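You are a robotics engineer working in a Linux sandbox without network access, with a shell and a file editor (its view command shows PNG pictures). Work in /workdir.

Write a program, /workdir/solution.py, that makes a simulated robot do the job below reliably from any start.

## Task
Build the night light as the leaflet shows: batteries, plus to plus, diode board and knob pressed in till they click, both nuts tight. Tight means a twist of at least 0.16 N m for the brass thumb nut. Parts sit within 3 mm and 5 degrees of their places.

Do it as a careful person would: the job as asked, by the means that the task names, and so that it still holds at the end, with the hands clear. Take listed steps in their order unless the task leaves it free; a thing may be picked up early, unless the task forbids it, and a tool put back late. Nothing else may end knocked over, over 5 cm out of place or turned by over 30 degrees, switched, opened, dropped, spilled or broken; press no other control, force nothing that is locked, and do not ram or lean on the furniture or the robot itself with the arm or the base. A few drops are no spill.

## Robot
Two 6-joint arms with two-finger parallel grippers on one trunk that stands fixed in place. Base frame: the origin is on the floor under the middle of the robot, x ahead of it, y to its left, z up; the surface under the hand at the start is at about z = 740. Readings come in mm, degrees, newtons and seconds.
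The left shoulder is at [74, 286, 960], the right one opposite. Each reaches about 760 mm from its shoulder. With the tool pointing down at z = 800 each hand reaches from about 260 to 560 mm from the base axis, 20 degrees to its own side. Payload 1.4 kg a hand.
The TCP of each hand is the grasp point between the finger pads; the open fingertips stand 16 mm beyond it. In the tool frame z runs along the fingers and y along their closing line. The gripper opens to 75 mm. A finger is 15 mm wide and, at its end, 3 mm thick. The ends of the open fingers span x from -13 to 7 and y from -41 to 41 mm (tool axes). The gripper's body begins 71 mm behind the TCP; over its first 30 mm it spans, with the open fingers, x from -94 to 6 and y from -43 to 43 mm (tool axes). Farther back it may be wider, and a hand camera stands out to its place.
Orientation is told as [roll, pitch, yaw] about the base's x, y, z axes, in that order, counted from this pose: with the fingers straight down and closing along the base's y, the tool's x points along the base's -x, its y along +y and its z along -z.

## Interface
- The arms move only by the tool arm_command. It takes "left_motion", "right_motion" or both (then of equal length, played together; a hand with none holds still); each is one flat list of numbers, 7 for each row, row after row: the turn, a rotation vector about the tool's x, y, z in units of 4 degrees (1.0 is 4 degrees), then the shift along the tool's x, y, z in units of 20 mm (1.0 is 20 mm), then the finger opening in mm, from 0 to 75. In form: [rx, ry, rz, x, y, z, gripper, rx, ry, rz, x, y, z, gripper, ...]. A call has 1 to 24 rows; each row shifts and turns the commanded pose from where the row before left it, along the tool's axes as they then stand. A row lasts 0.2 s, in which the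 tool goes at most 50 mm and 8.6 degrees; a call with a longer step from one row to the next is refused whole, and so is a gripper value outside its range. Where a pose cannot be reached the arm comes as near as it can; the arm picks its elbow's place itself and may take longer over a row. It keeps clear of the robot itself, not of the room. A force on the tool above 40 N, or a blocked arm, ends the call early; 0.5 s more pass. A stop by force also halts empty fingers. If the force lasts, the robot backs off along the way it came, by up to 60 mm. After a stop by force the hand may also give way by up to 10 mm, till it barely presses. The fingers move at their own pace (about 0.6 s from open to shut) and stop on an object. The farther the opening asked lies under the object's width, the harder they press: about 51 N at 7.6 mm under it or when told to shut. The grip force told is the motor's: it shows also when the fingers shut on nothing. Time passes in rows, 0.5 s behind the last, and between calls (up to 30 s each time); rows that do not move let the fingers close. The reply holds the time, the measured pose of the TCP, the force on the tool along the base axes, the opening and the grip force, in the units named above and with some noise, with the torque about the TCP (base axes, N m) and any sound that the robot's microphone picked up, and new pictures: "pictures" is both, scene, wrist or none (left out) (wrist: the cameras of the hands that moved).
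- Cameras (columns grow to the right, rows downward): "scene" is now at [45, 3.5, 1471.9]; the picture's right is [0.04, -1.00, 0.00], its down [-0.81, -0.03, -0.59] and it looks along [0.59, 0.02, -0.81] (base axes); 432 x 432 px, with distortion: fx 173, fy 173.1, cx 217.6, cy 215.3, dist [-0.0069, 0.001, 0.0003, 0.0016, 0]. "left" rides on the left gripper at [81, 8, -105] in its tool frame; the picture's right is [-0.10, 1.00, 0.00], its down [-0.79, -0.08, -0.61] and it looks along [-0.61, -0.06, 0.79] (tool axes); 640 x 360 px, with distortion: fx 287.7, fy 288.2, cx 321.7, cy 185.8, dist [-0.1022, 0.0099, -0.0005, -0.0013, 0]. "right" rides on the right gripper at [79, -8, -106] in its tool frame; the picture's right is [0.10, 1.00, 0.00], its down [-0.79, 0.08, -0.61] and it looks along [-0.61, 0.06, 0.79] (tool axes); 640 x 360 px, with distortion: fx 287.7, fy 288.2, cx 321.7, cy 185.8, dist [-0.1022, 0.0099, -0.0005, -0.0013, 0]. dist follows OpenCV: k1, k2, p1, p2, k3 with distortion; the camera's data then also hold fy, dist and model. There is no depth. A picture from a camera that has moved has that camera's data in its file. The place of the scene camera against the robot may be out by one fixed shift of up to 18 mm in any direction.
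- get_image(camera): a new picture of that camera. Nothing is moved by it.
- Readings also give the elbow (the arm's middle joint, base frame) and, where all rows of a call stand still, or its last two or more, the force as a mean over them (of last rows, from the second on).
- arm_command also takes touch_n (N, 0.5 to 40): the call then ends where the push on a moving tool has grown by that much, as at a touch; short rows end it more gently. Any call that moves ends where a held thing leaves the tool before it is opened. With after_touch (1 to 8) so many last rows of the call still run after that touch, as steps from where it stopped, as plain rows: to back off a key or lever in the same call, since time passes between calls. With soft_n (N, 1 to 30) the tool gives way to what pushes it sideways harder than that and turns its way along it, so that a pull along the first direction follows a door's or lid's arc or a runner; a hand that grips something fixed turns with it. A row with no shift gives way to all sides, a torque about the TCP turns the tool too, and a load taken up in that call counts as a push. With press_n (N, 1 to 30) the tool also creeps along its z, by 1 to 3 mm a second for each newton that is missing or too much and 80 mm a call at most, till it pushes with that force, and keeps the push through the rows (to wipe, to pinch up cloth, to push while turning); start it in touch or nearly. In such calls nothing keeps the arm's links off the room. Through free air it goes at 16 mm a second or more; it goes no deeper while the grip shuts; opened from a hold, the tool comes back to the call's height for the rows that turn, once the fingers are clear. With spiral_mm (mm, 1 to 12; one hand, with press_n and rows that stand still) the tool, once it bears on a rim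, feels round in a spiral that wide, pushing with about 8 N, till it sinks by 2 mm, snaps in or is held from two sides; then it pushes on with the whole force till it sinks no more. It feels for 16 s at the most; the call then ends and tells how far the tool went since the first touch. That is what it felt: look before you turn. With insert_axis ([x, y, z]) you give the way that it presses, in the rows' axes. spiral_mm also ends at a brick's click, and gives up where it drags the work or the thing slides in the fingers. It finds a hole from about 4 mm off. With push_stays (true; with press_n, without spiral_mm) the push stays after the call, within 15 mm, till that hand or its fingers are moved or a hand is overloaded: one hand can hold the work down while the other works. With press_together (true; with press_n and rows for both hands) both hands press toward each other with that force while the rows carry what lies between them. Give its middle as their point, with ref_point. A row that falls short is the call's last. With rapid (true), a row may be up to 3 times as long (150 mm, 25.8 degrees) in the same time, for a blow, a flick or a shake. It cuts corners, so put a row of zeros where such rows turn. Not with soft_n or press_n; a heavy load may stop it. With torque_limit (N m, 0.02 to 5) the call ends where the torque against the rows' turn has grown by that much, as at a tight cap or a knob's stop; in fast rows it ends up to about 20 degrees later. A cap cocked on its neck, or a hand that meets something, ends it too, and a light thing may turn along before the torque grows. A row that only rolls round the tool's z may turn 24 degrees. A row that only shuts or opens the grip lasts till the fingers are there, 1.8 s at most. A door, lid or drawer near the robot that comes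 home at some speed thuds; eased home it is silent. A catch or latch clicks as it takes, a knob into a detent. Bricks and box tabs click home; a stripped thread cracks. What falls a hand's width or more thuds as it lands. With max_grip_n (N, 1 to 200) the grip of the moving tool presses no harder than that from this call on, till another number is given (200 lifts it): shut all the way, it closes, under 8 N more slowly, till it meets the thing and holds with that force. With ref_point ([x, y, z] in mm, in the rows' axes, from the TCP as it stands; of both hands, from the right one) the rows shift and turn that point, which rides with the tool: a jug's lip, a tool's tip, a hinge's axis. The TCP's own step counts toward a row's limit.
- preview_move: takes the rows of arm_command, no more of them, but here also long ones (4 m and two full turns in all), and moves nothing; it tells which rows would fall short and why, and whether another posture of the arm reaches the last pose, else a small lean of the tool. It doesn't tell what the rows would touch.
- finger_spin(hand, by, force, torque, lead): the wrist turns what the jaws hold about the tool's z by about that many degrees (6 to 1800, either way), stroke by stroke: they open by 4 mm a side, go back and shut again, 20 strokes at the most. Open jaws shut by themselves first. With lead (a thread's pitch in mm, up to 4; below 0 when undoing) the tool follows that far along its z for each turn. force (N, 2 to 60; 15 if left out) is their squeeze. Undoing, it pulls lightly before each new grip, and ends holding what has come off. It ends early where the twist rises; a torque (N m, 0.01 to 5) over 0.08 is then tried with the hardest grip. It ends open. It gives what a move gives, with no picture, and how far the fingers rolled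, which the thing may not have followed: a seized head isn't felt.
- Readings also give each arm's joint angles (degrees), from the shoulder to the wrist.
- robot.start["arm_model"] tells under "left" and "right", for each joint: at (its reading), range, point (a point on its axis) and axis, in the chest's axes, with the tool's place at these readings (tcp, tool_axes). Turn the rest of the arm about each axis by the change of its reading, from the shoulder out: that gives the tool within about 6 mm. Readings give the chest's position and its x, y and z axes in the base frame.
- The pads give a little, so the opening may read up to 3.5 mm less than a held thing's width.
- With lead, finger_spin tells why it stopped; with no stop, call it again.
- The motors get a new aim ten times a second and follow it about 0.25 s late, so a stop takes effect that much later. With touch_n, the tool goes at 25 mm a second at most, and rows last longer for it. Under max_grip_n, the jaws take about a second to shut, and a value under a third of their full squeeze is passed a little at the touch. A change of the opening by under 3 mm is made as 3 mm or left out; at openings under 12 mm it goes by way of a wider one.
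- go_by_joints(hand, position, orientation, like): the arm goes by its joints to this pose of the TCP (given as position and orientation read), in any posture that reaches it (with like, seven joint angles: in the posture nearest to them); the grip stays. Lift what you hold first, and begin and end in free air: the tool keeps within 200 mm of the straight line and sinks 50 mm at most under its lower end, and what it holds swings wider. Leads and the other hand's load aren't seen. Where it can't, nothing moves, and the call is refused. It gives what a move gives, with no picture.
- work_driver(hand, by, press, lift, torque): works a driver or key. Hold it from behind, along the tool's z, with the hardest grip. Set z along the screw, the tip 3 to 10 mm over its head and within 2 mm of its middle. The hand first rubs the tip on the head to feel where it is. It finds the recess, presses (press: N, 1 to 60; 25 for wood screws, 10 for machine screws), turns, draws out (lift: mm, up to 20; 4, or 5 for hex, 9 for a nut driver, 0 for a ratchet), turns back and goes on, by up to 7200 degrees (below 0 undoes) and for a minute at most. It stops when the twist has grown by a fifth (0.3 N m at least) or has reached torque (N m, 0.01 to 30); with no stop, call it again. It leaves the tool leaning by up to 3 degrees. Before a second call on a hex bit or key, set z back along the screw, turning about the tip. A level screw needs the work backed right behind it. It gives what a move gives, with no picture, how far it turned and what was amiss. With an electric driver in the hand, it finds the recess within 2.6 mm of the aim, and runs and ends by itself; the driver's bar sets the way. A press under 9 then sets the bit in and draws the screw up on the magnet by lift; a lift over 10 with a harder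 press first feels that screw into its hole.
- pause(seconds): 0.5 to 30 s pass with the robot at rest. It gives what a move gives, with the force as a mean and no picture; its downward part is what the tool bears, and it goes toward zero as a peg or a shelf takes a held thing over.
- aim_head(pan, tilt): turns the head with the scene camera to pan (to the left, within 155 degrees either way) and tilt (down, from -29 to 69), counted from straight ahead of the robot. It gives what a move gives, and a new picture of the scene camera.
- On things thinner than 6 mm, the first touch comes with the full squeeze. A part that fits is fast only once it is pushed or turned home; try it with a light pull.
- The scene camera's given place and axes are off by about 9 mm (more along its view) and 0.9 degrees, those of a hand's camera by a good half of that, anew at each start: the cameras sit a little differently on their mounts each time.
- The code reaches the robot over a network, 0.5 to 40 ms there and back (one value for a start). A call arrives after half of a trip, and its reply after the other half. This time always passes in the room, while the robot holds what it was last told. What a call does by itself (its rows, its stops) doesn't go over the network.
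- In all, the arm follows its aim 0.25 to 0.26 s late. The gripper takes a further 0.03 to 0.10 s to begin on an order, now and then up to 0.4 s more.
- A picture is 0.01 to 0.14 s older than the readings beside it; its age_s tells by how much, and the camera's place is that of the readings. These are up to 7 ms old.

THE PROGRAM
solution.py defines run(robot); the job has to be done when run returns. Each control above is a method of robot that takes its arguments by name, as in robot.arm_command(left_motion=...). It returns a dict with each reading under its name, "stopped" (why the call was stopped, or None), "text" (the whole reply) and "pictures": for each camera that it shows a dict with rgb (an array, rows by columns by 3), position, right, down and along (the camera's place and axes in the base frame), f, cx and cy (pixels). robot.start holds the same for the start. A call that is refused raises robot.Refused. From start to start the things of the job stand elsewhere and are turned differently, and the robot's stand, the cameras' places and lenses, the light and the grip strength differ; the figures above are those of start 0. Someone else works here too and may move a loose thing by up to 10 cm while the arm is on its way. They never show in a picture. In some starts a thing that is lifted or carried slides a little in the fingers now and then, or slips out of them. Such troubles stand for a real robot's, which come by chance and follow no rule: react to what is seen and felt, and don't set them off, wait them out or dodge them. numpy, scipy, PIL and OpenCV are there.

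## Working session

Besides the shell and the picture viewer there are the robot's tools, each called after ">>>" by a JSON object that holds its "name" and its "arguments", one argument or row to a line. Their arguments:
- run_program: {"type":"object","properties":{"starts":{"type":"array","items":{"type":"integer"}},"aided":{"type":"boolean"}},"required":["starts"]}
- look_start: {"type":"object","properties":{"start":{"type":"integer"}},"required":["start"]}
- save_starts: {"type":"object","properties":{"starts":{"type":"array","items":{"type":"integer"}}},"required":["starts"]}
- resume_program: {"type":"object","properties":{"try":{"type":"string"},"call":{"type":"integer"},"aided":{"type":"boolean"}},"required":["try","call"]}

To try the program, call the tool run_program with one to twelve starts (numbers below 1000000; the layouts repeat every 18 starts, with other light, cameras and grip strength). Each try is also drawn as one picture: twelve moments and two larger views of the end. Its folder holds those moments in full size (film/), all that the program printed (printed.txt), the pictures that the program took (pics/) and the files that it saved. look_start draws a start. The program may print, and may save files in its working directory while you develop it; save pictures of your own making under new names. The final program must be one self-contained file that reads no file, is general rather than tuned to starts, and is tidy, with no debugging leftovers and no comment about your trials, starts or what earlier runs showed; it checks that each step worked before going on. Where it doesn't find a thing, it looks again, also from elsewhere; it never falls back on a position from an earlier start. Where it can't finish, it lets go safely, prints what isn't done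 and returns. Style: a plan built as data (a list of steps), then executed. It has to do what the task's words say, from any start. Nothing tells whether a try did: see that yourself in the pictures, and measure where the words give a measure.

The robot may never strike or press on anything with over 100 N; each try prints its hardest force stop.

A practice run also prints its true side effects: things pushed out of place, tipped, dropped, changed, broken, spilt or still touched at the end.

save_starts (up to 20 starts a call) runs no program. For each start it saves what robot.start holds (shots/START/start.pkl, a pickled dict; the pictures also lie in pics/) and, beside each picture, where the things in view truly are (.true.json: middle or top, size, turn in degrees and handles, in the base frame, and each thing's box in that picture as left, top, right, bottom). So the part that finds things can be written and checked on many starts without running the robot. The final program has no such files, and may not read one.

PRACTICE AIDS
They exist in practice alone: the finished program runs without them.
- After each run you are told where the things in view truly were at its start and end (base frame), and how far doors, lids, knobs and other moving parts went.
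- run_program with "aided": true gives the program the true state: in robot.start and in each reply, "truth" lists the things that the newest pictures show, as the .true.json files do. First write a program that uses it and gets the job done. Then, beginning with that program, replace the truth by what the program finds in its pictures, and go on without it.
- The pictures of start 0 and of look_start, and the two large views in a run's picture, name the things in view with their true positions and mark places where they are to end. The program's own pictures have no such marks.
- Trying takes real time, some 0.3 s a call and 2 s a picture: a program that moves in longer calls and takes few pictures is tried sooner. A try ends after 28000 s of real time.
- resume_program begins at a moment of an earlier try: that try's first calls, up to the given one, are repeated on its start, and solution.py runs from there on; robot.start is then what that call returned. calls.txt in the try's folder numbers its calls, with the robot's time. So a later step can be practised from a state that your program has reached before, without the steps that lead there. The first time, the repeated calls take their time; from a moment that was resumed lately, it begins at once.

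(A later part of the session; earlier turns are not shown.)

>>> {"name": "run_program", "arguments": {
  "starts": [32,24],
  "aided": true
}}

```text
start 32: the program ran to its end; ended at 1902 s after 1232 calls; force stops 0; side effects: none; picture: runs/030_start32/film.png
truly, at the start (base frame, mm): night light base middle [417.0, 213.0, 769.0], turned -12.0 degrees; walnut frame middle [288.0, 554.0, 755.0], turned 90.0 degrees; white acrylic frame middle [497.0, 513.0, 761.0], turned 92.0 degrees; slotted top plate middle [400.0, 502.0, 761.0], turned -90.0 degrees; orange acrylic pane middle [423.0, -79.0, 775.0], turned -90.0 degrees; green acrylic pane middle [498.0, -207.0, 793.0], turned -90.0 degrees; blue acrylic pane middle [498.0, -79.0, 810.0], turned -90.0 degrees; diode board middle [264.0, -161.0, 750.0], turned 116.0 degrees; dimmer knob middle [388.0, -103.0, 753.0], turned -17.0 degrees; blue battery middle [382.0, -31.0, 753.0], turned -109.0 degrees; blue battery middle [307.0, 0.0, 747.0], turned -175.0 degrees; brass thumb nut middle [322.0, -302.0, 747.0], turned 10.0 degrees; brass thumb nut middle [390.0, -171.0, 753.0], turned -73.0 degrees; frame parts board middle [400.0, 502.0, 748.0], turned -90.0 degrees; pane parts board middle [403.0, -145.0, 750.0], turned -90.0 degrees; night light leaflet middle [703.0, 215.0, 873.0], turned -82.0 degrees
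truly, at the end (base frame, mm): night light base middle [344.0, 170.0, 769.0], turned -119.0 degrees; walnut frame middle [344.0, 170.0, 763.0], turned 61.0 degrees; white acrylic frame middle [344.0, 170.0, 773.0], turned 61.0 degrees; slotted top plate middle [343.0, 170.0, 783.0], turned -119.0 degrees; orange acrylic pane middle [310.0, 143.0, 799.0], turned -119.0 degrees; green acrylic pane middle [239.0, -365.0, 786.0], turned -17.0 degrees; blue acrylic pane middle [527.0, -128.0, 810.0], turned -99.0 degrees; dimmer knob middle [356.0, 191.0, 797.0], turned -136.0 degrees; brass thumb nut middle [294.0, 79.0, 795.0], turned 69.0 degrees; brass thumb nut middle [394.0, 261.0, 795.0], turned -13.0 degrees; frame parts board middle [400.0, 502.0, 748.0], turned -90.0 degrees; pane parts board middle [420.0, -177.0, 750.0], turned -99.0 degrees
diode board: the diode board does not find its way into its place
walnut frame: the walnut frame does not find its way into its place
top plate: the left arm has stopped short: stopped in row 4 (left hand): the held thing left the tool; the commanded pose is now the measured one
knob: the knob is not where it was
green pane: the green pane has been moved
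green pane: the green pane is not where it was
green pane: the right arm has stopped short: stopped in row 7 (right hand): the arm was blocked; the commanded pose is now the measured one
green pane: the right arm does not reach that far
green pane: the right arm does not reach that far
green pane: the right arm does not reach that far
green pane: the right arm has stopped short: stopped in row 7 (right hand): the held thing left the tool; the commanded pose is now the measured one
Not done: green pane; blue pane

start 24: the program ran to its end; ended at 1441 s after 952 calls; force stops 0; side effects: light peak on the floor; light pine is still touched; picture: runs/030_start24/film.png
truly, at the start (base frame, mm): night light base middle [447.0, 39.0, 769.0], turned 137.0 degrees; walnut frame middle [366.0, 334.0, 761.0], turned 80.0 degrees; white acrylic frame middle [587.0, 385.0, 758.0], turned -68.0 degrees; slotted top plate middle [477.0, 323.0, 761.0], turned -86.0 degrees; orange acrylic pane middle [523.0, -229.0, 775.0], turned -90.0 degrees; green acrylic pane middle [598.0, -357.0, 793.0], turned -90.0 degrees; blue acrylic pane middle [598.0, -229.0, 810.0], turned -90.0 degrees; diode board middle [354.0, -425.0, 749.0], turned 76.0 degrees; dimmer knob middle [552.0, -148.0, 747.0], turned -39.0 degrees; blue battery middle [337.0, -272.0, 747.0], turned -83.0 degrees; blue battery middle [405.0, -174.0, 753.0], turned 22.0 degrees; pane parts board middle [503.0, -295.0, 750.0], turned -90.0 degrees; frame parts board middle [477.0, 323.0, 748.0], turned -86.0 degrees
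truly, at the end (base frame, mm): night light base middle [366.0, 2.0, 769.0], turned 90.0 degrees; walnut frame middle [366.0, 2.0, 763.0], turned -90.0 degrees; white acrylic frame middle [366.0, 2.0, 773.0], turned 90.0 degrees; slotted top plate middle [366.0, 2.0, 783.0], turned 90.0 degrees; orange acrylic pane middle [382.0, 42.0, 799.0], turned 90.0 degrees; green acrylic pane middle [365.0, 44.0, 828.0], turned 91.0 degrees; diode board middle [366.0, 42.0, 763.0], turned 90.0 degrees; dimmer knob middle [366.0, -22.0, 797.0], turned 173.0 degrees; brass thumb nut middle [366.0, -102.0, 795.0], turned -89.0 degrees; brass thumb nut middle [366.0, 106.0, 795.0], turned 153.0 degrees; pane parts board middle [535.0, 113.0, 777.0], turned 123.0 degrees; frame parts board middle [478.0, 323.0, 748.0], turned -86.0 degrees; night light leaflet middle [807.0, 79.0, 873.0], turned -84.0 degrees
top plate: the base is not where it was
knob: the knob is not where it was
EXC      ~~~~~~~~~~~~~^^^^^^^^^^^^
  File "solution.py", line 1006, in straight
    count = int(max(np.linalg.norm(twist[:3]), np.linalg.norm(twist[3:]) * 4) / step) + 1
            ~~~^^^^^^^^^^^^^^^^^^^^^^^^^^^^^^^^^^^^^^^^^^^^^^^^^^^^^^^^^^^^^^^^^^^^^^
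ValueError: cannot convert float NaN to integer
```

```bash
cd /workdir; cat tools/sm.sh tools/n.sh; tools/sm.sh 030
```

```text
#!/bin/bash
# sm.sh run : one line per step
for d in /workdir/runs/$1*; do echo "## $d"; python3 - $d/notes.txt <<'P'
import sys,re
cur=None
def out():
    if cur: print(cur['h'],'|',' '.join(cur['m']),'| lands',cur['l'],'strokes' if cur['s'] else '',cur['s'] or '','F' if cur['f'] else '',cur['f'] or '',cur['t'])
for l in open(sys.argv[1]):
    if l.startswith('=='): out(); m=re.match(r'== (\w+ ?\w*).* try (\d+) call (\d+) t (\d+)',l); cur=dict(h=f'{m[1]}#{m[2]} c{m[3]} t{m[4]}',m=[],l=0,s=0,f=0,t='')
    elif m:=re.match(r'  ([\w ]+): (left|right) cost ([\d.]+) final (\w)',l): cur['m'].append(('B:' if m[1]=='base' else '')+m[2][0]+str(round(float(m[3])))+('' if m[4]=='T' else '>'))
    elif 'landed' in l: cur['l']+=1
    elif 'stroke' in l: cur['s']+=1
    elif re.match(r'    \[\d+\] .* False',l): cur['f']+=1
    elif l.startswith('TROUBLE') or l.startswith('Traceback') or 'Error' in l: cur['t']+=l.strip()[:110]
    elif l.startswith('cpu'): cur['t']+=' '+l[:8]
out()
P
done
#!/bin/bash
# n.sh run_start [from-pattern] [lines] : compact notes
f=$(ls -d /workdir/runs/$1*)/notes.txt
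grep -v "^      try\|  station [a-z]" $f | sed 's/  */ /g; s/\[ /[/g; s/ \]/]/g' | awk -v p="${2:-.}" '$0~p{on=1} on' | head -${3:-60} | cut -c1-${4:-190}
## /workdir/runs/030_start24
first battery#0 c0 t0 | B:l0 r3 | lands 1     
second battery#0 c91 t186 | r2 | lands 1     
diode board#0 c128 t243 | r0 | lands 1     
walnut frame#0 c156 t291 | l1 | lands 1     
white frame#0 c190 t352 | l3 | lands 1     
top plate#0 c223 t411 | l1 | lands 2   F 1 TROUBLE call 291: the base is not where it was
top plate#1 c291 t503 |  | lands 1     
first nut#0 c332 t572 | r12> l0 | lands 1 strokes 11   
second nut#0 c446 t778 | r11> r0 | lands 1 strokes 11   
knob#0 c567 t984 | r13> | lands 0   F 1 TROUBLE call 569: the knob is not where it was
knob#1 c569 t1001 | r3 | lands 1     
orange pane#0 c610 t1066 | r1 | lands 8     
green pane#0 c785 t1245 | r5 | lands 4   F 4 Traceback (most recent call last):ValueError: cannot convert float NaN to integer cpu 269.
## /workdir/runs/030_start32
first battery#0 c0 t0 | B:l0 l6 | lands 1     
second battery#0 c121 t258 | l7 | lands 1     
diode board#0 c154 t305 | l4 | lands 9     TROUBLE call 372: the diode board does not find its way into its place
diode board#1 c372 t538 | l0 | lands 1     
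walnut frame#0 c415 t603 | l1 | lands 9   F 3 TROUBLE call 614: the walnut frame does not find its way into its place
walnut frame#1 c614 t900 | l1 | lands 1   F 1 
white frame#0 c659 t970 | l1 | lands 1   F 1 
top plate#0 c698 t1033 | l1 | lands 0     TROUBLE call 707: the left arm has stopped short: stopped in row 4 (left hand): the held thing left the tool; 
top plate#1 c707 t1055 | l3 | lands 1     
first nut#0 c747 t1120 | r0 | lands 1 strokes 12   
second nut#0 c849 t1293 | r9> l0 | lands 1 strokes 11   
knob#0 c968 t1489 | l2 | lands 0   F 1 TROUBLE call 971: the knob is not where it was
knob#1 c971 t1502 | l2 | lands 1     
orange pane#0 c1017 t1581 | l2 | lands 1     
green pane#0 c1051 t1626 | r2 | lands 0     TROUBLE call 1056: the green pane has been moved
green pane#1 c1056 t1641 | r6 | lands 0   F 1 TROUBLE call 1059: the green pane is not where it was
green pane#2 c1059 t1646 | r10 | lands 2     TROUBLE call 1161: the right arm has stopped short: stopped in row 7 (right hand): the arm was blocked; the co
green pane#3 c1161 t1775 |  | lands 1   F 1 TROUBLE call 1225: the right arm does not reach that far
green pane#4 c1225 t1889 |  | lands 0     TROUBLE call 1226: the right arm does not reach that far
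green pane#5 c1226 t1891 |  | lands 0     TROUBLE call 1226: the right arm does not reach that far
green pane#6 c1226 t1891 |  | lands 0     TROUBLE call 1229: the right arm has stopped short: stopped in row 7 (right hand): the held thing left the too cpu 319.
```

View /workdir/runs/030_start32/film.png

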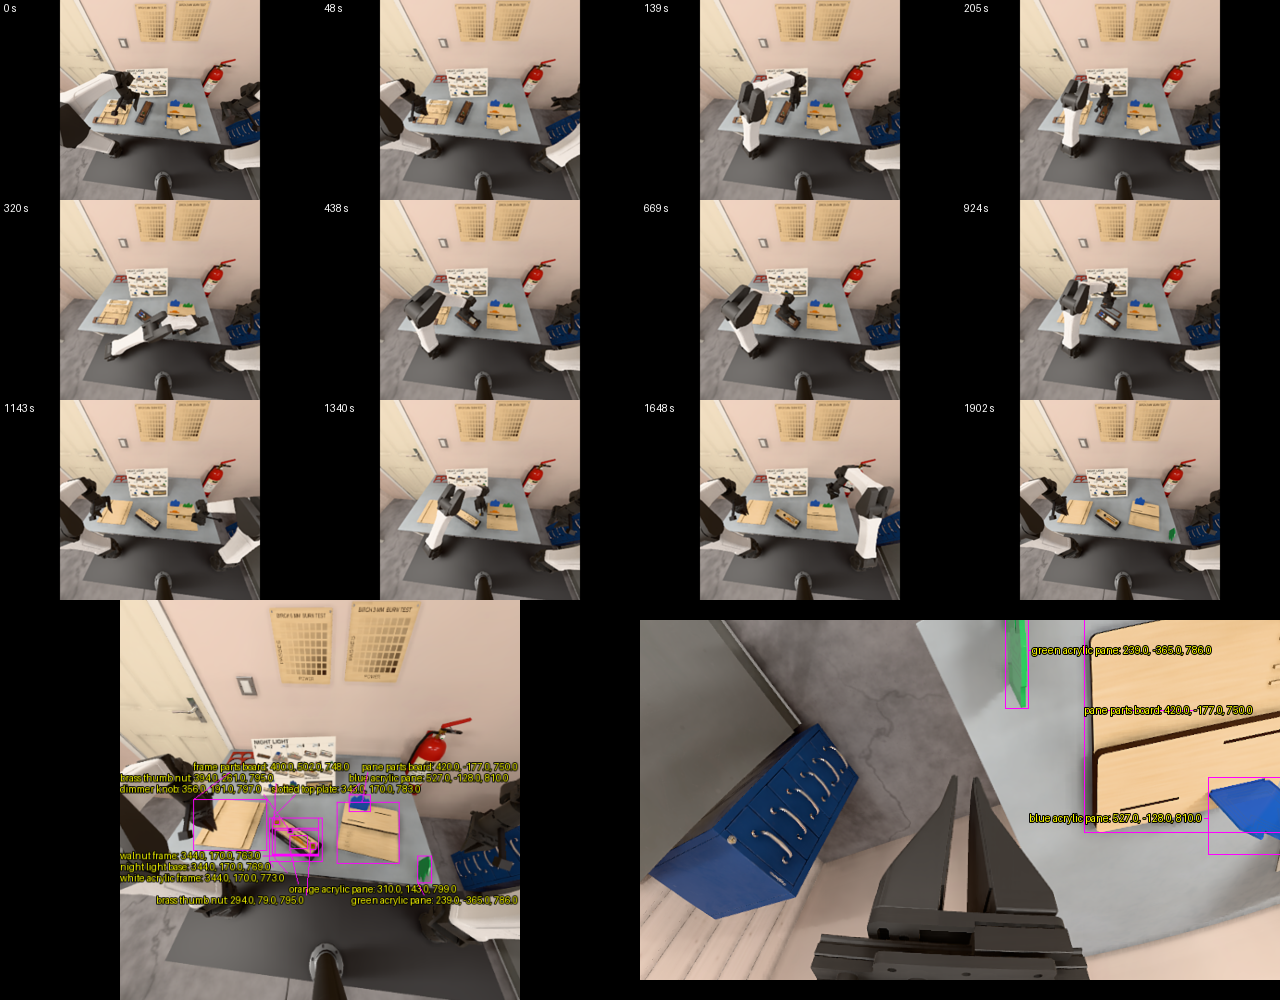

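View /workdir/runs/030_start24/film.png

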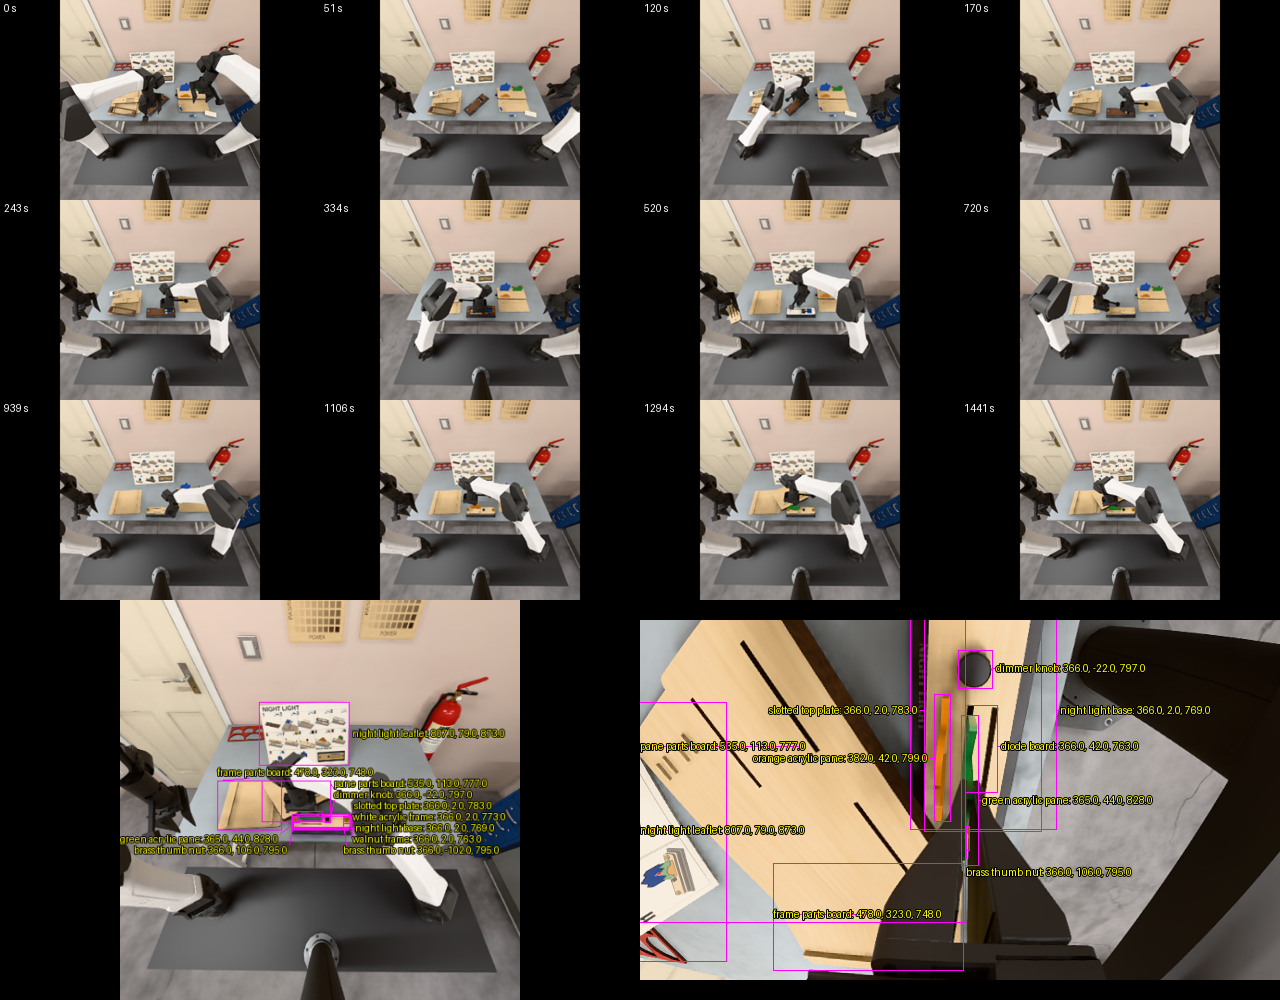

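```bash
cd /workdir && tools/n.sh 030_start32 "== diode" 130 170
```

```text
== diode board try 0 call 154 t 305
 station 221 [343.18 174.51 743.06 0. -0.01 -119.88] [30.13 30.13]
 diode board: left cost 3.5 final True gap 8.0 tool [1.35 -0. 19.75 15.69 -0. 179.32] goal [323.25 139.83 757.61 0. -0.01 -119.88]
 [156] diode board True 1.00/156/3.1 slip 0 
 [157] diode board True 1.00/156/2.1 slip 0 
 steer 0 miss 1.30 [0. 0. 0. 0.27 -0.13 0.]
 grasp err [-0.79 0.43 0.04 0.09 -0.14 -0.17]
 [161] diode board True 0.86/97/2.3 slip 0 
 in hand [-0.34 -0.23 -2.39 -0.55 -0.34 -0.46] 41.6 [1.5, 0.1, -2.1]
 [163] base True 0.95/154/0.8 slip 0 
 [163] diode board True 0.96/109/1.9 slip 0 
 [165] base True 0.95/160/1.2 slip 0 
 [165] diode board True 1.00/113/2.0 slip 0 
 steer 5 miss 0.08 [0. 1.11 0. 0. -0.02 -0.04]
 [171] base True 0.97/152/2.2 slip 0 
 [171] diode board True 1.00/113/2.0 slip 0 
 steer 2 miss 0.13 [0. 1.01 0. 0.03 0.01 0.01]
 [174] base True 0.97/156/1.5 slip 0 
 [174] diode board True 1.00/113/2.0 slip 0 
 steer 2 miss 0.39 [0. 1.01 0. 0.08 -0.04 -0.]
 [177] base True 0.96/153/0.9 slip 0 
 [177] diode board True 1.00/113/2.0 slip 0 
 steer 0 miss 0.28 [0. 1.01 0. 0.02 -0.08 0.01]
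 hover [-0.3 3.43 13.73] 5.232030744240273 [29. 24. 122. 34. 101. 88.] [-0.14 -0.8 -0.22 -0.14 -0.1 0.09]
 sunk [-0.15 -1.3 6.29] -2.211944492358544 [-0.8, 0.5, 1.6]
 rubbed [0.04 -1.08 3.21] -5.285077085067133 [0.8, 0.3, 0.9]
 [180] base True 0.97/147/0.6 slip 0 
 [180] diode board True 1.00/113/2.0 slip 0 
 landed (0, 0) [-0.37 -0.33 3.45] -5.049996530366958 TRUE [40.31 0.18 24.] yaw 0.0 tilt 1 base [342.0, 174.0, 769.0] -120.0
 press 4 [-1.4, 0.2, 0.4] [323. 139.32 778.21] []
 press 8 [-0.3, -1.1, 6.3] [323.14 139.61 775.4] []
 press 12 [-1.0, 0.5, 12.3] [323.05 139.61 774.99] []
 press 17 [-0.7, 0.9, 17.5] [322.84 139.63 774.78] []
 press 22 [-3.6, 2.3, 24.3] [322.36 140.4 773.93] []
 press 27 [-1.0, 0.9, 26.7] [318.75 142.16 770.62] []
 press 31 [-2.6, 1.5, 31.0] [318.33 142.15 770.22] []
 [192] base True 0.95/147/0.8 slip 0 
 [192] diode board True 0.99/112/2.0 slip 0 
 steer 3 miss 0.25 [0. 0.8 0. -0.02 0.05 0.09]
 [196] base True 0.97/142/2.1 slip 0 
 [196] diode board True 1.00/113/2.0 slip 0 
 steer 3 miss 0.31 [0. 0.67 0. -0.06 -0.03 0.01]
 [200] base True 0.97/149/1.3 slip 0 
 [200] diode board True 1.00/113/1.9 slip 0 
 steer 1 miss 0.49 [0. 0.7 0. -0.07 -0.12 -0.03]
 [202] base True 0.96/148/0.6 slip 0 
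 [202] diode board True 1.00/113/1.9 slip 0 
 steer 0 miss 0.41 [0. 0.7 0. -0.07 -0.07 0.01]
 hover [-0.26 2.01 12.09] 3.591131545156781 [29. 24. 123. 34. 101. 88.] [-0.14 -0.8 -0.25 -0.17 -0.06 0.09]
 sunk [-0.36 -0.93 6.46] -2.0440681729040087 [-1.2, 0.9, 1.7]
 rubbed [-0.15 -1.42 3.53] -4.966868726454027 [1.2, -0.9, -0.1]
 [205] base True 0.97/145/0.7 slip 0 
 [205] diode board True 1.00/113/1.9 slip 0 
 landed (0, 0) [-0.22 -0.33 3.76] -4.740429874562711 TRUE [40.31 0.18 24.] yaw 0.0 tilt 1 base [342.0, 174.0, 769.0] -120.0
 press 4 [-0.8, 0.6, 0.3] [322.98 139.45 778.52] []
 press 8 [-1.3, 0.7, 6.3] [322.51 139.44 775.2] []
 press 12 [-2.4, 1.2, 13.8] [322.61 139.64 774.87] []
 press 17 [-0.8, 0.3, 18.5] [322.41 139.74 774.67] []
 press 22 [-1.0, 0.3, 24.5] [322.01 139.74 774.62] []
 press 27 [-0.9, 1.0, 27.5] [319.71 141.24 771.32] []
 press 31 [-0.6, -0.1, 31.6] [317.95 142.32 770.17] []
 [217] base True 0.96/147/0.6 slip 0 
 [217] diode board True 1.00/113/2.0 slip 0 
 steer 5 miss 0.30 [0. 1. 0. -0.06 0.02 -0.02]
 [223] base True 0.97/144/1.7 slip 0 
 [223] diode board True 1.00/113/2.0 slip 0 
 steer 3 miss 0.25 [0. 0.95 0. 0.05 -0.02 0.01]
 [227] base True 0.97/153/1.1 slip 0 
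 [227] diode board True 1.00/113/2.0 slip 0 
 steer 1 miss 0.30 [0. 0.97 0. -0.04 -0.06 0.03]
 [229] base True 0.97/147/2.0 slip 0 
 [229] diode board True 1.00/113/2.0 slip 0 
 steer 2 miss 0.40 [0. 0.94 0. -0.06 0.1 -0.09]
 hover [1.08 2.94 13.4] 4.898198727294879 [29. 24. 123. 33. 100. 88.] [-0.14 -0.78 -0.39 -0.03 0.06 0.09]
 sunk [1.2 -0.82 7.3] -1.1952303055813225 [-1.7, 0.9, 3.7]
 rubbed [0.05 -1.53 5.41] -3.09100626916295 [-1.2, 0.8, 2.1]
 [234] base True 0.95/147/0.9 slip 0 
 [234] diode board True 1.00/113/2.0 slip 0 
 landed (0.8, 0) [-0.39 -0.82 5.82] -2.6784755118500705 TRUE [39.44 -0.32 26.] yaw 0.0 tilt 1 base [342.0, 174.0, 769.0] -120.0
 press 4 [-0.9, -0.8, 2.5] [322.88 139.59 780.58] []
 press 8 [-0.5, -0.3, 3.4] [322.64 140.13 775.54] []
 press 12 [0.2, -0.9, 12.5] [322.94 140.2 775.04] []
 press 17 [-1.3, 0.4, 19.9] [322.64 139.94 774.82] []
 press 22 [-1.0, -0.3, 24.6] [322.64 140.32 774.59] []
 press 27 [-0.2, -0.4, 26.6] [319.31 142.27 770.9] []
 press 31 [-0.6, 0.0, 31.7] [318.45 142.86 770.36] []
 [246] base True 0.94/144/0.6 slip 0 
 [246] diode board True 1.00/113/2.0 slip 0 
 steer 5 miss 0.24 [0. 1.17 0. 0.04 -0.01 -0.03]
 [252] base True 0.97/151/2.1 slip 0 
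 [252] diode board True 1.00/113/2.1 slip 0 
 steer 2 miss 0.39 [0. 1.14 0. 0.02 0.12 0.08]
 [255] base True 0.96/158/1.8 slip 0 
 [255] diode board True 1.00/113/2.1 slip 0 
 steer 1 miss 0.29 [0. 1.14 0. 0.05 -0.01 -0.04]
 [257] base True 0.97/152/1.4 slip 0 
 [257] diode board True 1.00/113/2.1 slip 0 
 steer 0 miss 0.31 [0. 1.14 0. -0.05 -0.06 -0.07]
 hover [-1.06 3.57 14.39] 5.888803585217328 [29. 23. 123. 33. 101. 88.] [0.08 -0.56 -0.68 0.02 0.13 0.07]
 sunk [-0.62 -1.31 5.66] -2.8394272109973606 [-2.0, 1.4, 3.1]
 [259] base True 0.96/147/0.6 slip 0 
 [259] diode board True 1.00/113/2.1 slip 0 
 landed (-0.8, 0) [-0.67 -0.89 5.92] -2.5758704720575913 TRUE [39.44 -0.32 27.] yaw 0.0 tilt 0 base [342.0, 174.0, 769.0] -120.0
 press 4 [-0.9, 1.0, 2.4] [322.82 139.99 780.75] []
 press 8 [-1.6, 0.1, 6.9] [322.35 139.96 775.49] []
 press 12 [-0.9, 0.8, 13.8] [322.47 140.04 775.08] []
 press 17 [-1.8, 0.8, 19.7] [322.31 139.86 774.58] []
 press 22 [-2.1, 1.2, 24.2] [322.29 140.31 774.03] []
 press 27 [-1.1, 0.3, 27.4] [320.73 141.77 770.84] []
 press 31 [-2.9, 2.2, 31.8] [318.74 142.2 770.12] []
 [271] base True 0.95/150/0.4 slip 0 
 [271] diode board True 0.99/112/2.1 slip 0 
 steer 4 miss 0.08 [0. 0.85 0. -0.02 -0.01 0.]
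 [276] base True 0.97/151/1.8 slip 0 
 [276] diode board True 1.00/113/2.1 slip 0 
 steer 4 miss 0.44 [0. 0.91 0. 0.03 0.13 0.02]
 [281] base True 0.95/154/1.2 slip 0 
 [281] diode board True 1.00/113/2.1 slip 0 
 steer 2 miss 0.36 [0. 0.88 0. 0.07 0. -0.03]
 [284] base True 0.94/151/1.6 slip 0 
 [284] diode board True 1.00/113/2.1 slip 0 
 steer 2 miss 0.24 [0. 0.93 0. 0.05 0.01 0.07]
 hover [0.01 3.98 13.33] 4.8333861477104385 [29. 24. 122. 34. 101. 89.] [0.08 -0.56 -0.57 -0.07 0.13 0.07]
 sunk [0.17 -1.12 3.7] -4.800199233357535 [-2.2, 1.5, 0.9]
 [288] base True 0.96/145/0.8 slip 0 
 [288] diode board True 1.00/113/2.1 slip 0 
 landed (0, 0.7) [0.24 -0.29 3.99] -4.506055221392149 TRUE [40.31 0.18 25.] yaw 0.0 tilt 1 base [342.0, 174.0, 769.0] -120.0
 press 4 [0.3, -0.1, 0.7] [322.94 138.53 778.62] []
 press 8 [-0.9, 0.7, 5.6] [322.63 139.06 775.17] []
 press 12 [-1.5, 2.8, 13.1] [322.53 139.05 774.88] []
```

```bash
cd /workdir && tools/n.sh 030_start32 "== diode board try 1" 150 170 | grep -v "steer\|True 1.00\|base True 0.9"
```

```text
== diode board try 1 call 372 t 538
 [375] diode board True 0.86/98/2.1 slip 0 
 station 47 [343.93 174.16 742.97 0.02 -0.02 -119.85] [26.58 26.58]
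 diode board: left cost 0.0 final True gap 8.0 tool [1.5 0. 18.8 0. 0. 0.] goal [324.01 139.47 757.52 0.02 -0.02 -119.85]
 grasp err [0.17 0.82 0.94 -0.23 0.03 0.17]
 [390] diode board True 0.94/109/0.8 slip 0 
 in hand [-0.39 0.02 -0.69 0.36 0.07 -0.11] 41.6 [0.0, 0.3, -3.9]
 [392] base True 0.83/124/1.0 slip 0 
 [400] base True 0.87/157/1.5 slip 0 
 hover [0.28 3.08 13.47] 4.968658224371847 [40. 25. 121. 34. 92. -80.] [0.08 -0.75 -0.46 0.11 0.13 0.05]
 sunk [-0.62 -1.53 6.42] -2.0789784317757274 [-1.2, 1.4, 1.7]
 rubbed [-0.51 -1.51 3.39] -5.109109000593481 [-0.7, 0.7, 0.3]
 [407] base True 0.81/165/1.2 slip 0 
 landed (0, 0) [0.08 -0.29 3.28] -5.216096631533379 TRUE [40.31 0.18 24.] yaw 0.0 tilt 0 base [342.0, 174.0, 769.0] -120.0
 press 4 [-0.3, 0.8, 1.3] [322.66 138.2 778.89] []
 press 8 [1.1, 0.5, 5.7] [322.34 137.95 776.5] []
 press 12 [-0.5, 1.8, 12.4] [321.97 137.94 775.85] []
 press 17 [-0.5, 3.0, 17.0] [322.39 137.84 774.71] ['heard: snap']
 [415] base True 0.84/207/0.4 slip 0 
 left [-0.15 0.02 -0.04] 0.12710753249199155 TRUE [40.31 0.18 20.] yaw 0.0 tilt 0 base [342.0, 174.0, 769.0] -120.0
== walnut frame try 0 call 415 t 603
 station 221 [343.14 173.98 742.99 0.02 -0.03 -119.94] [26.19 26.19]
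 walnut frame: left cost 1.4 final True gap 8.0 tool [53.5 0. 18.3 0. -0. 180.] goal [343.13 173.99 757.54 0.02 -0.03 -119.94]
 [418] walnut frame True 0.84/323/1.7 slip 0 
 [419] walnut frame True 0.83/291/1.0 slip 0 
 grasp err [-0.01 0.18 -0.57 -0.1 0.02 -0.3]
 [423] walnut frame True 0.94/264/1.1 slip 0 
 in hand [-0.08 0.23 0.4 0.9 0.13 0.28] 57.0 [1.2, -0.6, -2.2]
 [426] base True 0.89/162/2.0 slip 0 
 [426] walnut frame True 0.77/214/0.6 slip 0 
 [428] walnut frame True 0.79/221/1.0 slip 0 
 [433] walnut frame True 0.77/214/0.9 slip 0 
 hover [-0.24 2.75 42.31] 4.8572481751033365 [26. 21. 119. 42. 92. 87.] [-0.12 -0.4 -0.31 -0.09 -0.01 -0.22]
 sunk [-0.15 -1.29 32.42] -5.025750337232125 [-0.7, 0.2, 0.8]
 [435] walnut frame True 0.66/183/1.3 slip 0 
 landed (0, 0) [-0.21 -0.47 32.29] -5.1648814999037995 TRUE [0. 0. 52.] yaw -180.0 tilt 1 base [342.0, 174.0, 769.0] -120.0
 lowered [-0.23 0.02 10.6] [-0.1, 0.5, 1.1]
 lowered [-0.7 0.38 0.5] [0.4, 2.1, 7.6]
 [438] base True 0.76/64/1.5 slip 0 
 [438] diode board False None 1.00/156/5.2
 [438] walnut frame True 0.58/153/0.6 slip 1 
 down [0.96 2.03 3.81 1.1 1.96 2.09]
 [442] walnut frame True 0.70/195/2.8 slip 0 
 [445] walnut frame True 0.75/211/3.0 slip 0 
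 [451] walnut frame True 0.74/209/2.9 slip 0 
 [456] walnut frame True 0.76/213/3.0 slip 0 
 hover [-0.55 2.69 42.79] 5.343067114485962 [26. 23. 117. 44. 92. 87.] [-0.12 -0.41 -0.41 -0.09 -0.01 -0.22]
 sunk [-0.08 -1.03 33.55] -3.8959500993871643 [-0.9, 0.3, 0.4]
 [460] walnut frame True 0.65/180/2.2 slip 0 
 landed (0, 0) [0.18 -0.29 33.37] -4.082127336254189 TRUE [0.87 0.5 51.] yaw -180.0 tilt 2 base [342.0, 174.0, 769.0] -120.0
 lowered [0.14 0.95 12.48] [0.3, -0.2, 1.2]
 lowered [-0.05 0.89 2.81] [-0.9, 0.6, 6.7]
 lowered [-0.18 0.94 2.8] [-1.9, 0.4, 9.7]
 lowered [-0.1 0.95 2.73] [-1.7, 1.3, 7.8]
 lowered [0.32 0.9 2.69] [-1.2, 1.0, 8.6]
 [466] base True 0.77/63/1.7 slip 0 
 [466] diode board False None 1.00/156/5.5
 [466] walnut frame True 0.57/151/0.6 slip 0 
 down [1.06 1.18 3.43 0.85 1.3 3.02]
 [470] walnut frame True 0.73/202/2.9 slip 0 
 [475] walnut frame True 0.74/206/3.0 slip 0 
 [479] walnut frame True 0.73/205/3.0 slip 0 
 [481] walnut frame True 0.76/212/3.0 slip 0 
 hover [0.8 2.86 42.48] 5.032711338343688 [26. 22. 117. 43. 91. 87.] [-0.12 -0.41 -0.48 -0.04 -0.01 -0.22]
 sunk [0.61 -0.82 34.26] -3.1898041908358437 [-2.0, 0.4, 0.0]
 rubbed [0.02 -1.38 30.54] -6.909900341718984 [-1.6, 1.3, 0.2]
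 [484] walnut frame True 0.62/170/2.2 slip 0 
 landed (0.8, 0) [-0.48 -0.03 30.64] -6.808451963792326 TRUE [0. 0. 48.] yaw -180.0 tilt 2 base [342.0, 174.0, 769.0] -120.0
 lowered [-0.18 0.89 10.57] [-0.4, 0.4, 0.7]
 lowered [-0.14 0.81 2.76] [-0.2, 0.4, 8.0]
 lowered [-0.05 0.85 2.72] [-0.7, 1.4, 9.6]
 lowered [-0.11 0.72 2.73] [-2.2, 0.7, 8.6]
 lowered [-0.3 0.86 2.77] [-2.3, 1.1, 7.8]
 [490] base True 0.78/62/1.2 slip 0 
 [490] diode board False None 1.00/156/5.7
 [490] walnut frame True 0.53/139/1.0 slip 0 
 down [1.39 1.15 3.14 1.05 1.34 3.22]
 [494] walnut frame True 0.76/210/3.1 slip 0 
 [497] walnut frame True 0.74/205/3.0 slip 0 
 hover [-1.02 2.62 42.15] 4.696209353204154 [26. 23. 117. 43. 92. 87.] [-0.12 -0.46 -0.45 -0.03 -0.01 -0.22]
 sunk [-0.78 -1.12 32.93] -4.515759972862156 [-1.6, 0.5, 0.8]
 [499] walnut frame True 0.66/180/2.2 slip 0 
 landed (-0.8, 0) [-0.5 -0.26 32.81] -4.640162567338734 TRUE [0. 0. 51.] yaw -180.0 tilt 3 base [342.0, 174.0, 769.0] -120.0
 lowered [0.22 0.65 12.21] [0.5, 1.0, 1.3]
 lowered [-0.17 0.4 2.54] [0.0, 1.7, 8.6]
 lowered [-0.19 0.38 2.53] [0.2, 1.3, 9.8]
 lowered [0.15 0.34 2.45] [-3.0, 1.9, 8.0]
 lowered [0.23 0.31 2.41] [-2.6, 1.5, 7.7]
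```

```bash
cd /workdir && tools/n.sh 030_start32 "== white frame" 60 170 | grep -v "steer\|base True 0.9"; cat tools/lg.py; python3 tools/lg.py 030_start32 698 712
```

```text
== white frame try 0 call 659 t 970
 station 221 [343.06 173.64 742.95 0.02 -0.03 -120.05] [24.42 24.42]
 white frame: left cost 1.4 final True gap 8.0 tool [53.5 0. 18.3 0. -0. 180.] goal [343.05 173.64 767.5 0.02 -0.03 -120.05]
 [663] white frame True 0.89/284/1.2 slip 0 
 [664] white frame True 0.81/214/1.0 slip 0 
 grasp err [-0.78 -0.09 -0.73 0.03 -0.19 0.07]
 [668] white frame True 0.75/147/0.7 slip 0 
 in hand [0.74 -0.06 1.27 -0.38 0.14 -0.21] 57.0 [-1.4, 0.3, -2.5]
 [670] diode board True 1.00/121/1.8 slip 0 
 [670] white frame True 0.90/179/0.7 slip 0 
 [672] diode board True 1.00/100/2.4 slip 0 
 [672] white frame True 0.90/180/0.9 slip 0 
 [678] diode board True 1.00/127/2.3 slip 0 
 [678] white frame True 0.86/172/1.1 slip 0 
 [684] diode board True 1.00/110/2.4 slip 0 
 [684] white frame True 0.92/183/0.8 slip 0 
 [690] diode board True 1.00/127/2.1 slip 0 
 [690] white frame True 0.93/185/1.1 slip 0 
 hover [-0.34 3.49 33.99] 6.544865201062748 [26. 20. 120. 41. 92. 86.] [0.02 -0.59 -0.19 -0.26 0.09 -0.08]
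 sunk [0.24 -1.72 22.22] -5.2340724078408165 [-0.1, 0.6, 0.8]
 [693] diode board True 1.00/134/1.1 slip 0 
 [693] white frame True 0.89/177/0.7 slip 0 
 landed (0, 0) [0.03 -0.61 22.17] -5.28310518226181 TRUE [-0.87 -0.5 52.] yaw -180.0 tilt 1 base [342.0, 173.0, 769.0] -120.0
 lowered [0.68 0.26 0.7] [-0.1, 0.6, 2.2]
 [695] diode board False None 1.00/140/6.0
 [695] white frame True 0.76/140/1.4 slip 0 
 down [0.84 1.06 2.37 0.32 1.36 1.39]
 [698] base True 0.76/332/2.4 slip 0 
 [698] diode board True 1.00/156/1.1 slip 0 
 left [0. 0. -0.] 1.7075472925031877e-06 TRUE [-0. 0. 30.] yaw -180.0 tilt 0 base [342.0, 173.0, 769.0] -120.0
== top plate try 0 call 698 t 1033
 station 221 [342.79 174.14 742.99 0.02 -0.04 -120.02] [22.64 22.64]
 top plate: left cost 1.4 final True gap 8.0 tool [53.5 0. 18.3 0. -0. 180.] goal [342.77 174.15 777.54 0.02 -0.04 -120.02]
 [700] top plate True 0.97/379/1.5 slip 0 
 [701] top plate True 0.90/331/2.2 slip 0 
 grasp err [-0.35 -0.35 -0.87 0.1 -0.15 0.03]
 [705] top plate True 0.79/250/0.9 slip 0 
 in hand [-0.15 -0.15 0.89 -0.59 0.27 -0.35] 57.2 [0.0, -0.1, -2.9]
TROUBLE call 707: the left arm has stopped short: stopped in row 4 (left hand): the held thing left the tool; the commanded pose is now the measured one
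== top plate try 1 call 707 t 1055
 found top plate True [402.06 498.07 755.88 0.06 -0.19 -89.6] [1555. 18.]
 station 221 [342.69 174.12 743.05 0.02 -0.04 -120.02] [24.34 24.34]
 top plate: left cost 3.1 final True gap 8.0 tool [83.5 0. 18.3 0. -0. 180.] goal [342.67 174.13 777.6 0.02 -0.04 -120.02]
 [719] top plate True 0.98/360/1.5 slip 0 
 [720] top plate True 0.90/314/1.2 slip 0 
 grasp err [-0.62 -1.3 -0.04 0.23 -0.05 -0.28]
# lg.py run a b : calls with joint readings
from core import *
d=glob.glob('/workdir/runs/'+sys.argv[1]+'*')[0]; L=pickle.load(open(d+'/log.pkl','rb'))
for i in range(int(sys.argv[2]),int(sys.argv[3])+1):
    n,kw,r=L[i]
    if isinstance(r,str): print(i,n,'REFUSED',r[:200]); continue
    side=kw.get('hand') or kw.get('camera') or ('left' if 'left_motion' in kw else 'right')
    if n=='get_image': print(i,n); continue
    q=joints_for(1 if side=='left' else -1,read_pose(r,side))
    print(i,side[0],n[:3],len(kw.get(side+'_motion',[]))//7,'t%.0f'%r['time_s'],q,np.array(r[side+'_position']).round(1),r[side+'_ft_force'],r[side+'_opening'],[l[:260] for l in r['text'].split('\n') if not l.startswith(('left','right','time','chest','head'))] or '')
698 l arm 5 t1033 [ 26.45  20.08 120.3   39.78  91.92  86.06] [319.9 127.9 815.8] [-0.2, -0.9, -1.8] 66.0 
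699 l go_ 0 t1040 [ 26.48  20.   120.22  39.75  91.9   86.18] [320.7 127.3 816.5] [1.1, -0.3, -1.5] 66.0 
700 l arm 19 t1044 [-28.29  34.67  97.19  50.01  93.06  61.71] [394.6 446.2 817. ] [-4.0, -1.7, -0.8] 73.9 
701 l arm 6 t1046 [-27.84  38.58  97.83  45.25  92.82  61.75] [400.7 445.4 789. ] [0.1, 1.2, 1.8] 73.9 
702 l arm 4 t1048 [-27.87  40.37  99.31  41.77  92.59  61.7 ] [400.2 444.6 771.9] [-0.3, 0.8, 1.1] 73.9 
703 l arm 2 t1049 [-27.96  40.28  99.38  41.72  92.69  61.6 ] [399.7 445.4 772.1] [-0.1, 0.8, -0.1] 57.2 
704 l arm 2 t1050 [-27.96  40.28  99.38  41.72  92.69  61.6 ] [399.7 445.4 772.1] [0.2, -0.3, -0.1] 57.2 
705 l arm 5 t1052 [-27.87  37.36  97.96  46.39  92.74  61.71] [398.9 444.4 796.6] [0.0, -0.1, -2.9] 57.2 
706 l go_ 0 t1053 [-27.87  37.33  97.94  46.44  92.74  61.71] [398.9 444.4 796.9] [0.0, -0.9, -2.8] 57.2 
707 l arm 24 t1055 [-22.55  32.66  97.25  51.41  92.53  64.11] [408.6 409.9 829.7] [0.2, 0.7, 1.0] 0.0 ['stopped in row 4 (left hand): the held thing left the tool; the commanded pose is now the measured one']
708 l arm 2 t1056 [-22.55  32.62  97.33  51.34  92.62  64.21] [408.5 410.1 829.6] [0.7, -0.3, 0.3] 7.9 
709 l arm 9 t1059 [-22.45  28.25  91.39  61.47  92.53  64.21] [408.5 409.1 882.1] [0.0, -0.5, -1.7] 7.9 
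710 l go_ 0 t1059 [-22.55  28.24  91.45  61.42  92.53  64.21] [408.2 409.7 881.9] [-1.3, -0.1, -1.8] 7.9 
711 l arm 21 t1064 [-21.12  31.73  80.94  69.08  92.25 -70.57] [402.9 483.9 907.5] [-3.8, -0.9, -0.8] 7.9 
712 l go_ 0 t1065 [-21.11  31.7   80.96  69.07  92.26 -71.05] [403.2 484.1 907.6] [-2.6, -1.3, 0.1] 7.9 
```

```bash
cd /workdir && tools/n.sh 030_start32 "== orange" 140 170 | grep -v "steer\|base True 0.9"
```

```text
== orange pane try 0 call 1017 t 1581
 station 221 [346.94 173.53 743.18 0.1 -0.08 -117.42] [8.74 8.74]
 orange pane: left cost 2.1 final True gap 8.0 tool [-4.17 0. 59.68 0. -20. 0.] goal [314.27 145.4 769.67 0.1 -0.08 -117.42]
 [1020] orange pane True 0.94/31/1.8 slip 0 
 [1021] orange pane True 0.94/29/1.4 slip 0 
 grasp err [2.91 -0.37 3.48 0.23 0.31 -0.16]
 [1027] orange pane None None 
 in hand [-3.11 -0.02 -3.97 -0.06 -0.34 -0.] 3.3 [-0.6, 0.3, -1.9]
 [1029] base True 1.00/362/1.7 slip 0 
 [1029] diode board None None 
 [1029] orange pane None None 
 [1031] base True 1.00/378/1.3 slip 0 
 [1031] diode board None None 
 [1031] orange pane None None 
 [1036] diode board None None 
 [1036] orange pane None None 
 [1039] diode board None None 
 [1039] orange pane None None 
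 [1042] base True 1.00/349/1.9 slip 0 
 [1042] diode board None None 
 [1042] orange pane None None 
 hover [0.25 3.22 24.01] 6.0065259936055355 [28. 14. 120. 47. 72. -90.] [-0.18 -0.67 -0.04 -0.3 0. 0.14]
 sunk [0.62 -0.89 13.34] -4.656079623918046 [-0.9, -0.9, 1.1]
 [1046] base True 1.00/351/0.8 slip 0 
 [1046] diode board None None 
 [1046] orange pane None None 
 landed (0, 0) [-0.01 0.1 13.79] -4.213262520005671 TRUE [40.22 -15.99 69.] yaw 1.0 tilt 1 base [346.0, 174.0, 769.0] -118.0
 lowered [-0.43 0.64 1.01] [0.8, -1.4, 10.9]
 [1048] diode board None None 
 [1048] orange pane None None 
 down [0.05 0.08 1.11 0.06 0.08 1.1]
 [1051] diode board None None 
 [1051] orange pane True 0.90/27/1.7 slip 0 
 left [0.11 0.02 0.08] 0.5926884362022485 TRUE [41.1 -15.52 56.] yaw 0.0 tilt 0 base [346.0, 174.0, 769.0] -118.0
== green pane try 0 call 1051 t 1626
 green pane: right cost 2.1 final True gap 8.0 tool [4.17 -0. 94.68 31.26 -0. 177.27] goal [327.11 138.37 769.66 0.12 -0.1 -117.71]
 [1056] green pane True 0.59/44/2.2 slip 1 
TROUBLE call 1056: the green pane has been moved
== green pane try 1 call 1056 t 1641
 green pane: right cost 6.1 final True gap 8.0 tool [4.17 -0. 94.68 31.26 -0. 177.27] goal [327.11 138.37 769.65 0.12 -0.1 -117.71]
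 [1059] green pane False None 0.48/33/1.0
TROUBLE call 1059: the green pane is not where it was
== green pane try 2 call 1059 t 1646
 found green pane True [498.91 -207.03 745.93 -0.21 0.09 -89.61] [168. 24.]
 green pane: right cost 10.1 final True gap 8.0 tool [4.17 -0. 94.68 31.26 -0. 177.27] goal [327.11 138.37 769.65 0.12 -0.1 -117.71]
 [1070] green pane True 0.57/43/1.9 slip 0.25 
 [1071] green pane True 0.67/47/1.5 slip 1 
 grasp err [-2.38 3.47 2.02 -0.61 0.07 -0.]
 [1077] green pane True 0.77/27/2.3 slip 0.25 
 in hand [2.35 0.21 -1.98 -0. -0.17 -2.55] 2.9 [0.3, 0.1, -2.4]
 [1079] diode board None None 
 [1079] green pane True 0.74/25/2.3 slip 0 
 [1081] diode board None None 
 [1081] green pane True 0.68/23/1.9 slip 0 
 [1087] diode board None None 
 [1087] green pane True 0.69/25/3.5 slip 0.25 
 [1093] diode board None None 
 [1093] green pane True 0.56/20/2.1 slip 0 
 [1096] diode board None None 
 [1096] green pane True 0.71/27/3.5 slip 0 
 hover [-1.55 -0. 22.66] 4.657219172603462 [57. 51. 53. 58. 90. -2.] [-0.1 -0.73 0.1 -0.24 0.13 -0.]
 sunk [-0.86 0.47 21.78] 3.779954455444525 [-0.4, -1.1, 4.1]
 rubbed [1.81 0.88 21.15] 3.146940930471672 [-1.7, -2.0, 3.7]
 [1100] diode board None None 
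 [1100] green pane True 0.71/27/4.5 slip 0 
 landed (0, 0) [2.02 1.89 20.87] 2.8724142734191247 TRUE [50.47 3.05 94.] yaw -2.0 tilt 4 base [346.0, 174.0, 769.0] -118.0
 [1104] diode board None None 
 [1104] green pane True 0.68/25/2.4 slip 0 
 [1111] diode board None None 
 [1111] green pane True 0.65/26/4.4 slip 0 
 [1115] diode board None None 
 [1115] green pane True 0.86/31/2.8 slip 0.25 
 [1122] diode board None None 
 [1122] green pane True 0.74/25/1.7 slip 0.25 
 hover [-1.76 0.41 24.02] 6.0217059734261085 [58. 52. 51. 58. 91. -2.] [0.02 -0.43 -0.16 -0.37 0.21 -0.]
 sunk [-1.69 0.42 22.78] 4.782906171716334 [-4.7, -5.0, 2.1]
 rubbed [-0.61 0.03 19.48] 1.4754423525287876 [-3.4, -5.0, 2.9]
 [1128] diode board None None 
 [1128] green pane True 0.94/33/1.5 slip 1 
 landed (0, 0) [3.72 -3.42 23.37] 5.366037905241413 TRUE [41.18 -0.76 89.] yaw 0.0 tilt 5 base [346.0, 174.0, 769.0] -118.0
 [1134] diode board None None 
 [1134] green pane True 0.63/34/3.9 slip 0 
 [1143] diode board None None 
 [1143] green pane True 0.75/24/2.1 slip 1 
 [1152] diode board None None 
 [1152] green pane True 0.56/22/3.5 slip 1 
TROUBLE call 1161: the right arm has stopped short: stopped in row 7 (right hand): the arm was blocked; the commanded pose is now the measured one
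== green pane try 3 call 1161 t 1775
 [1167] fingers True 0.97/107/4.7 slip 0 
 [1169] fingers True 0.95/104/2.0 slip 0 
 found base True [343.77 169.84 743. 0.06 -0.02 -119.14] [2480. 96.]
 found pane board True [403.49 -145.23 739.99 -0.03 -0. -89.72] [552. 37.]
 found frame board True [401.16 501.18 739.99 0. 0.04 -90.15] [815. 1.]
 found blue pane True [498.15 -79.04 745.97 -0.09 0.15 -89.77] [145. 5.]
 [1187] diode board None None 
 [1187] green pane False None 0.41/12/2.5
 [1190] diode board None None 
 [1190] green pane True 0.57/34/3.2 slip 1 
 [1199] base None None 
 [1199] diode board None None 
 [1199] green pane True 0.61/36/1.1 slip 0 
```

```bash
cd /workdir && cat tools/pics.py; python3 tools/pics.py 030_start32 3 0.75 - 1020 1021 1027 1046 1056 1059 1070 1071 1077 1096 1100 1128
```

```text
# pics.py run cols scale crop(x0,y0,x1,y1|-) idx...   montage of logged pictures by call index
from core import *
R=Replay(glob.glob('/workdir/runs/'+sys.argv[1]+'*')[0]); cols=int(sys.argv[2]); sc=float(sys.argv[3]); crop=[0,0,640,360] if sys.argv[4]=='-' else [int(x) for x in sys.argv[4].split(',')]
have=[i for i,l in enumerate(R.log) if not isinstance(l[2],str) and l[2]['pictures']]; out=[]
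for a in sys.argv[5:]:
    idx=[i for i in have if int(a.split(':')[0])<=i<=int(a.split(':')[1])] if ':' in a else [min(have,key=lambda i:abs(i-int(a)))]
    for i in idx:
        for k,p in R.get(i)['pictures'].items():
            o=cv2.resize(p['rgb'][crop[1]:crop[3],crop[0]:crop[2]],None,fx=sc,fy=sc,interpolation=cv2.INTER_CUBIC if sc>1 else cv2.INTER_AREA)
            o=(255*(o/255.)**.8).astype(np.uint8); cv2.putText(o,f'{i}{k[0]}',(2,12),0,.45,(255,0,0),1); out.append(o)
save('/workdir/view/a.png',grid(out,cols))
```

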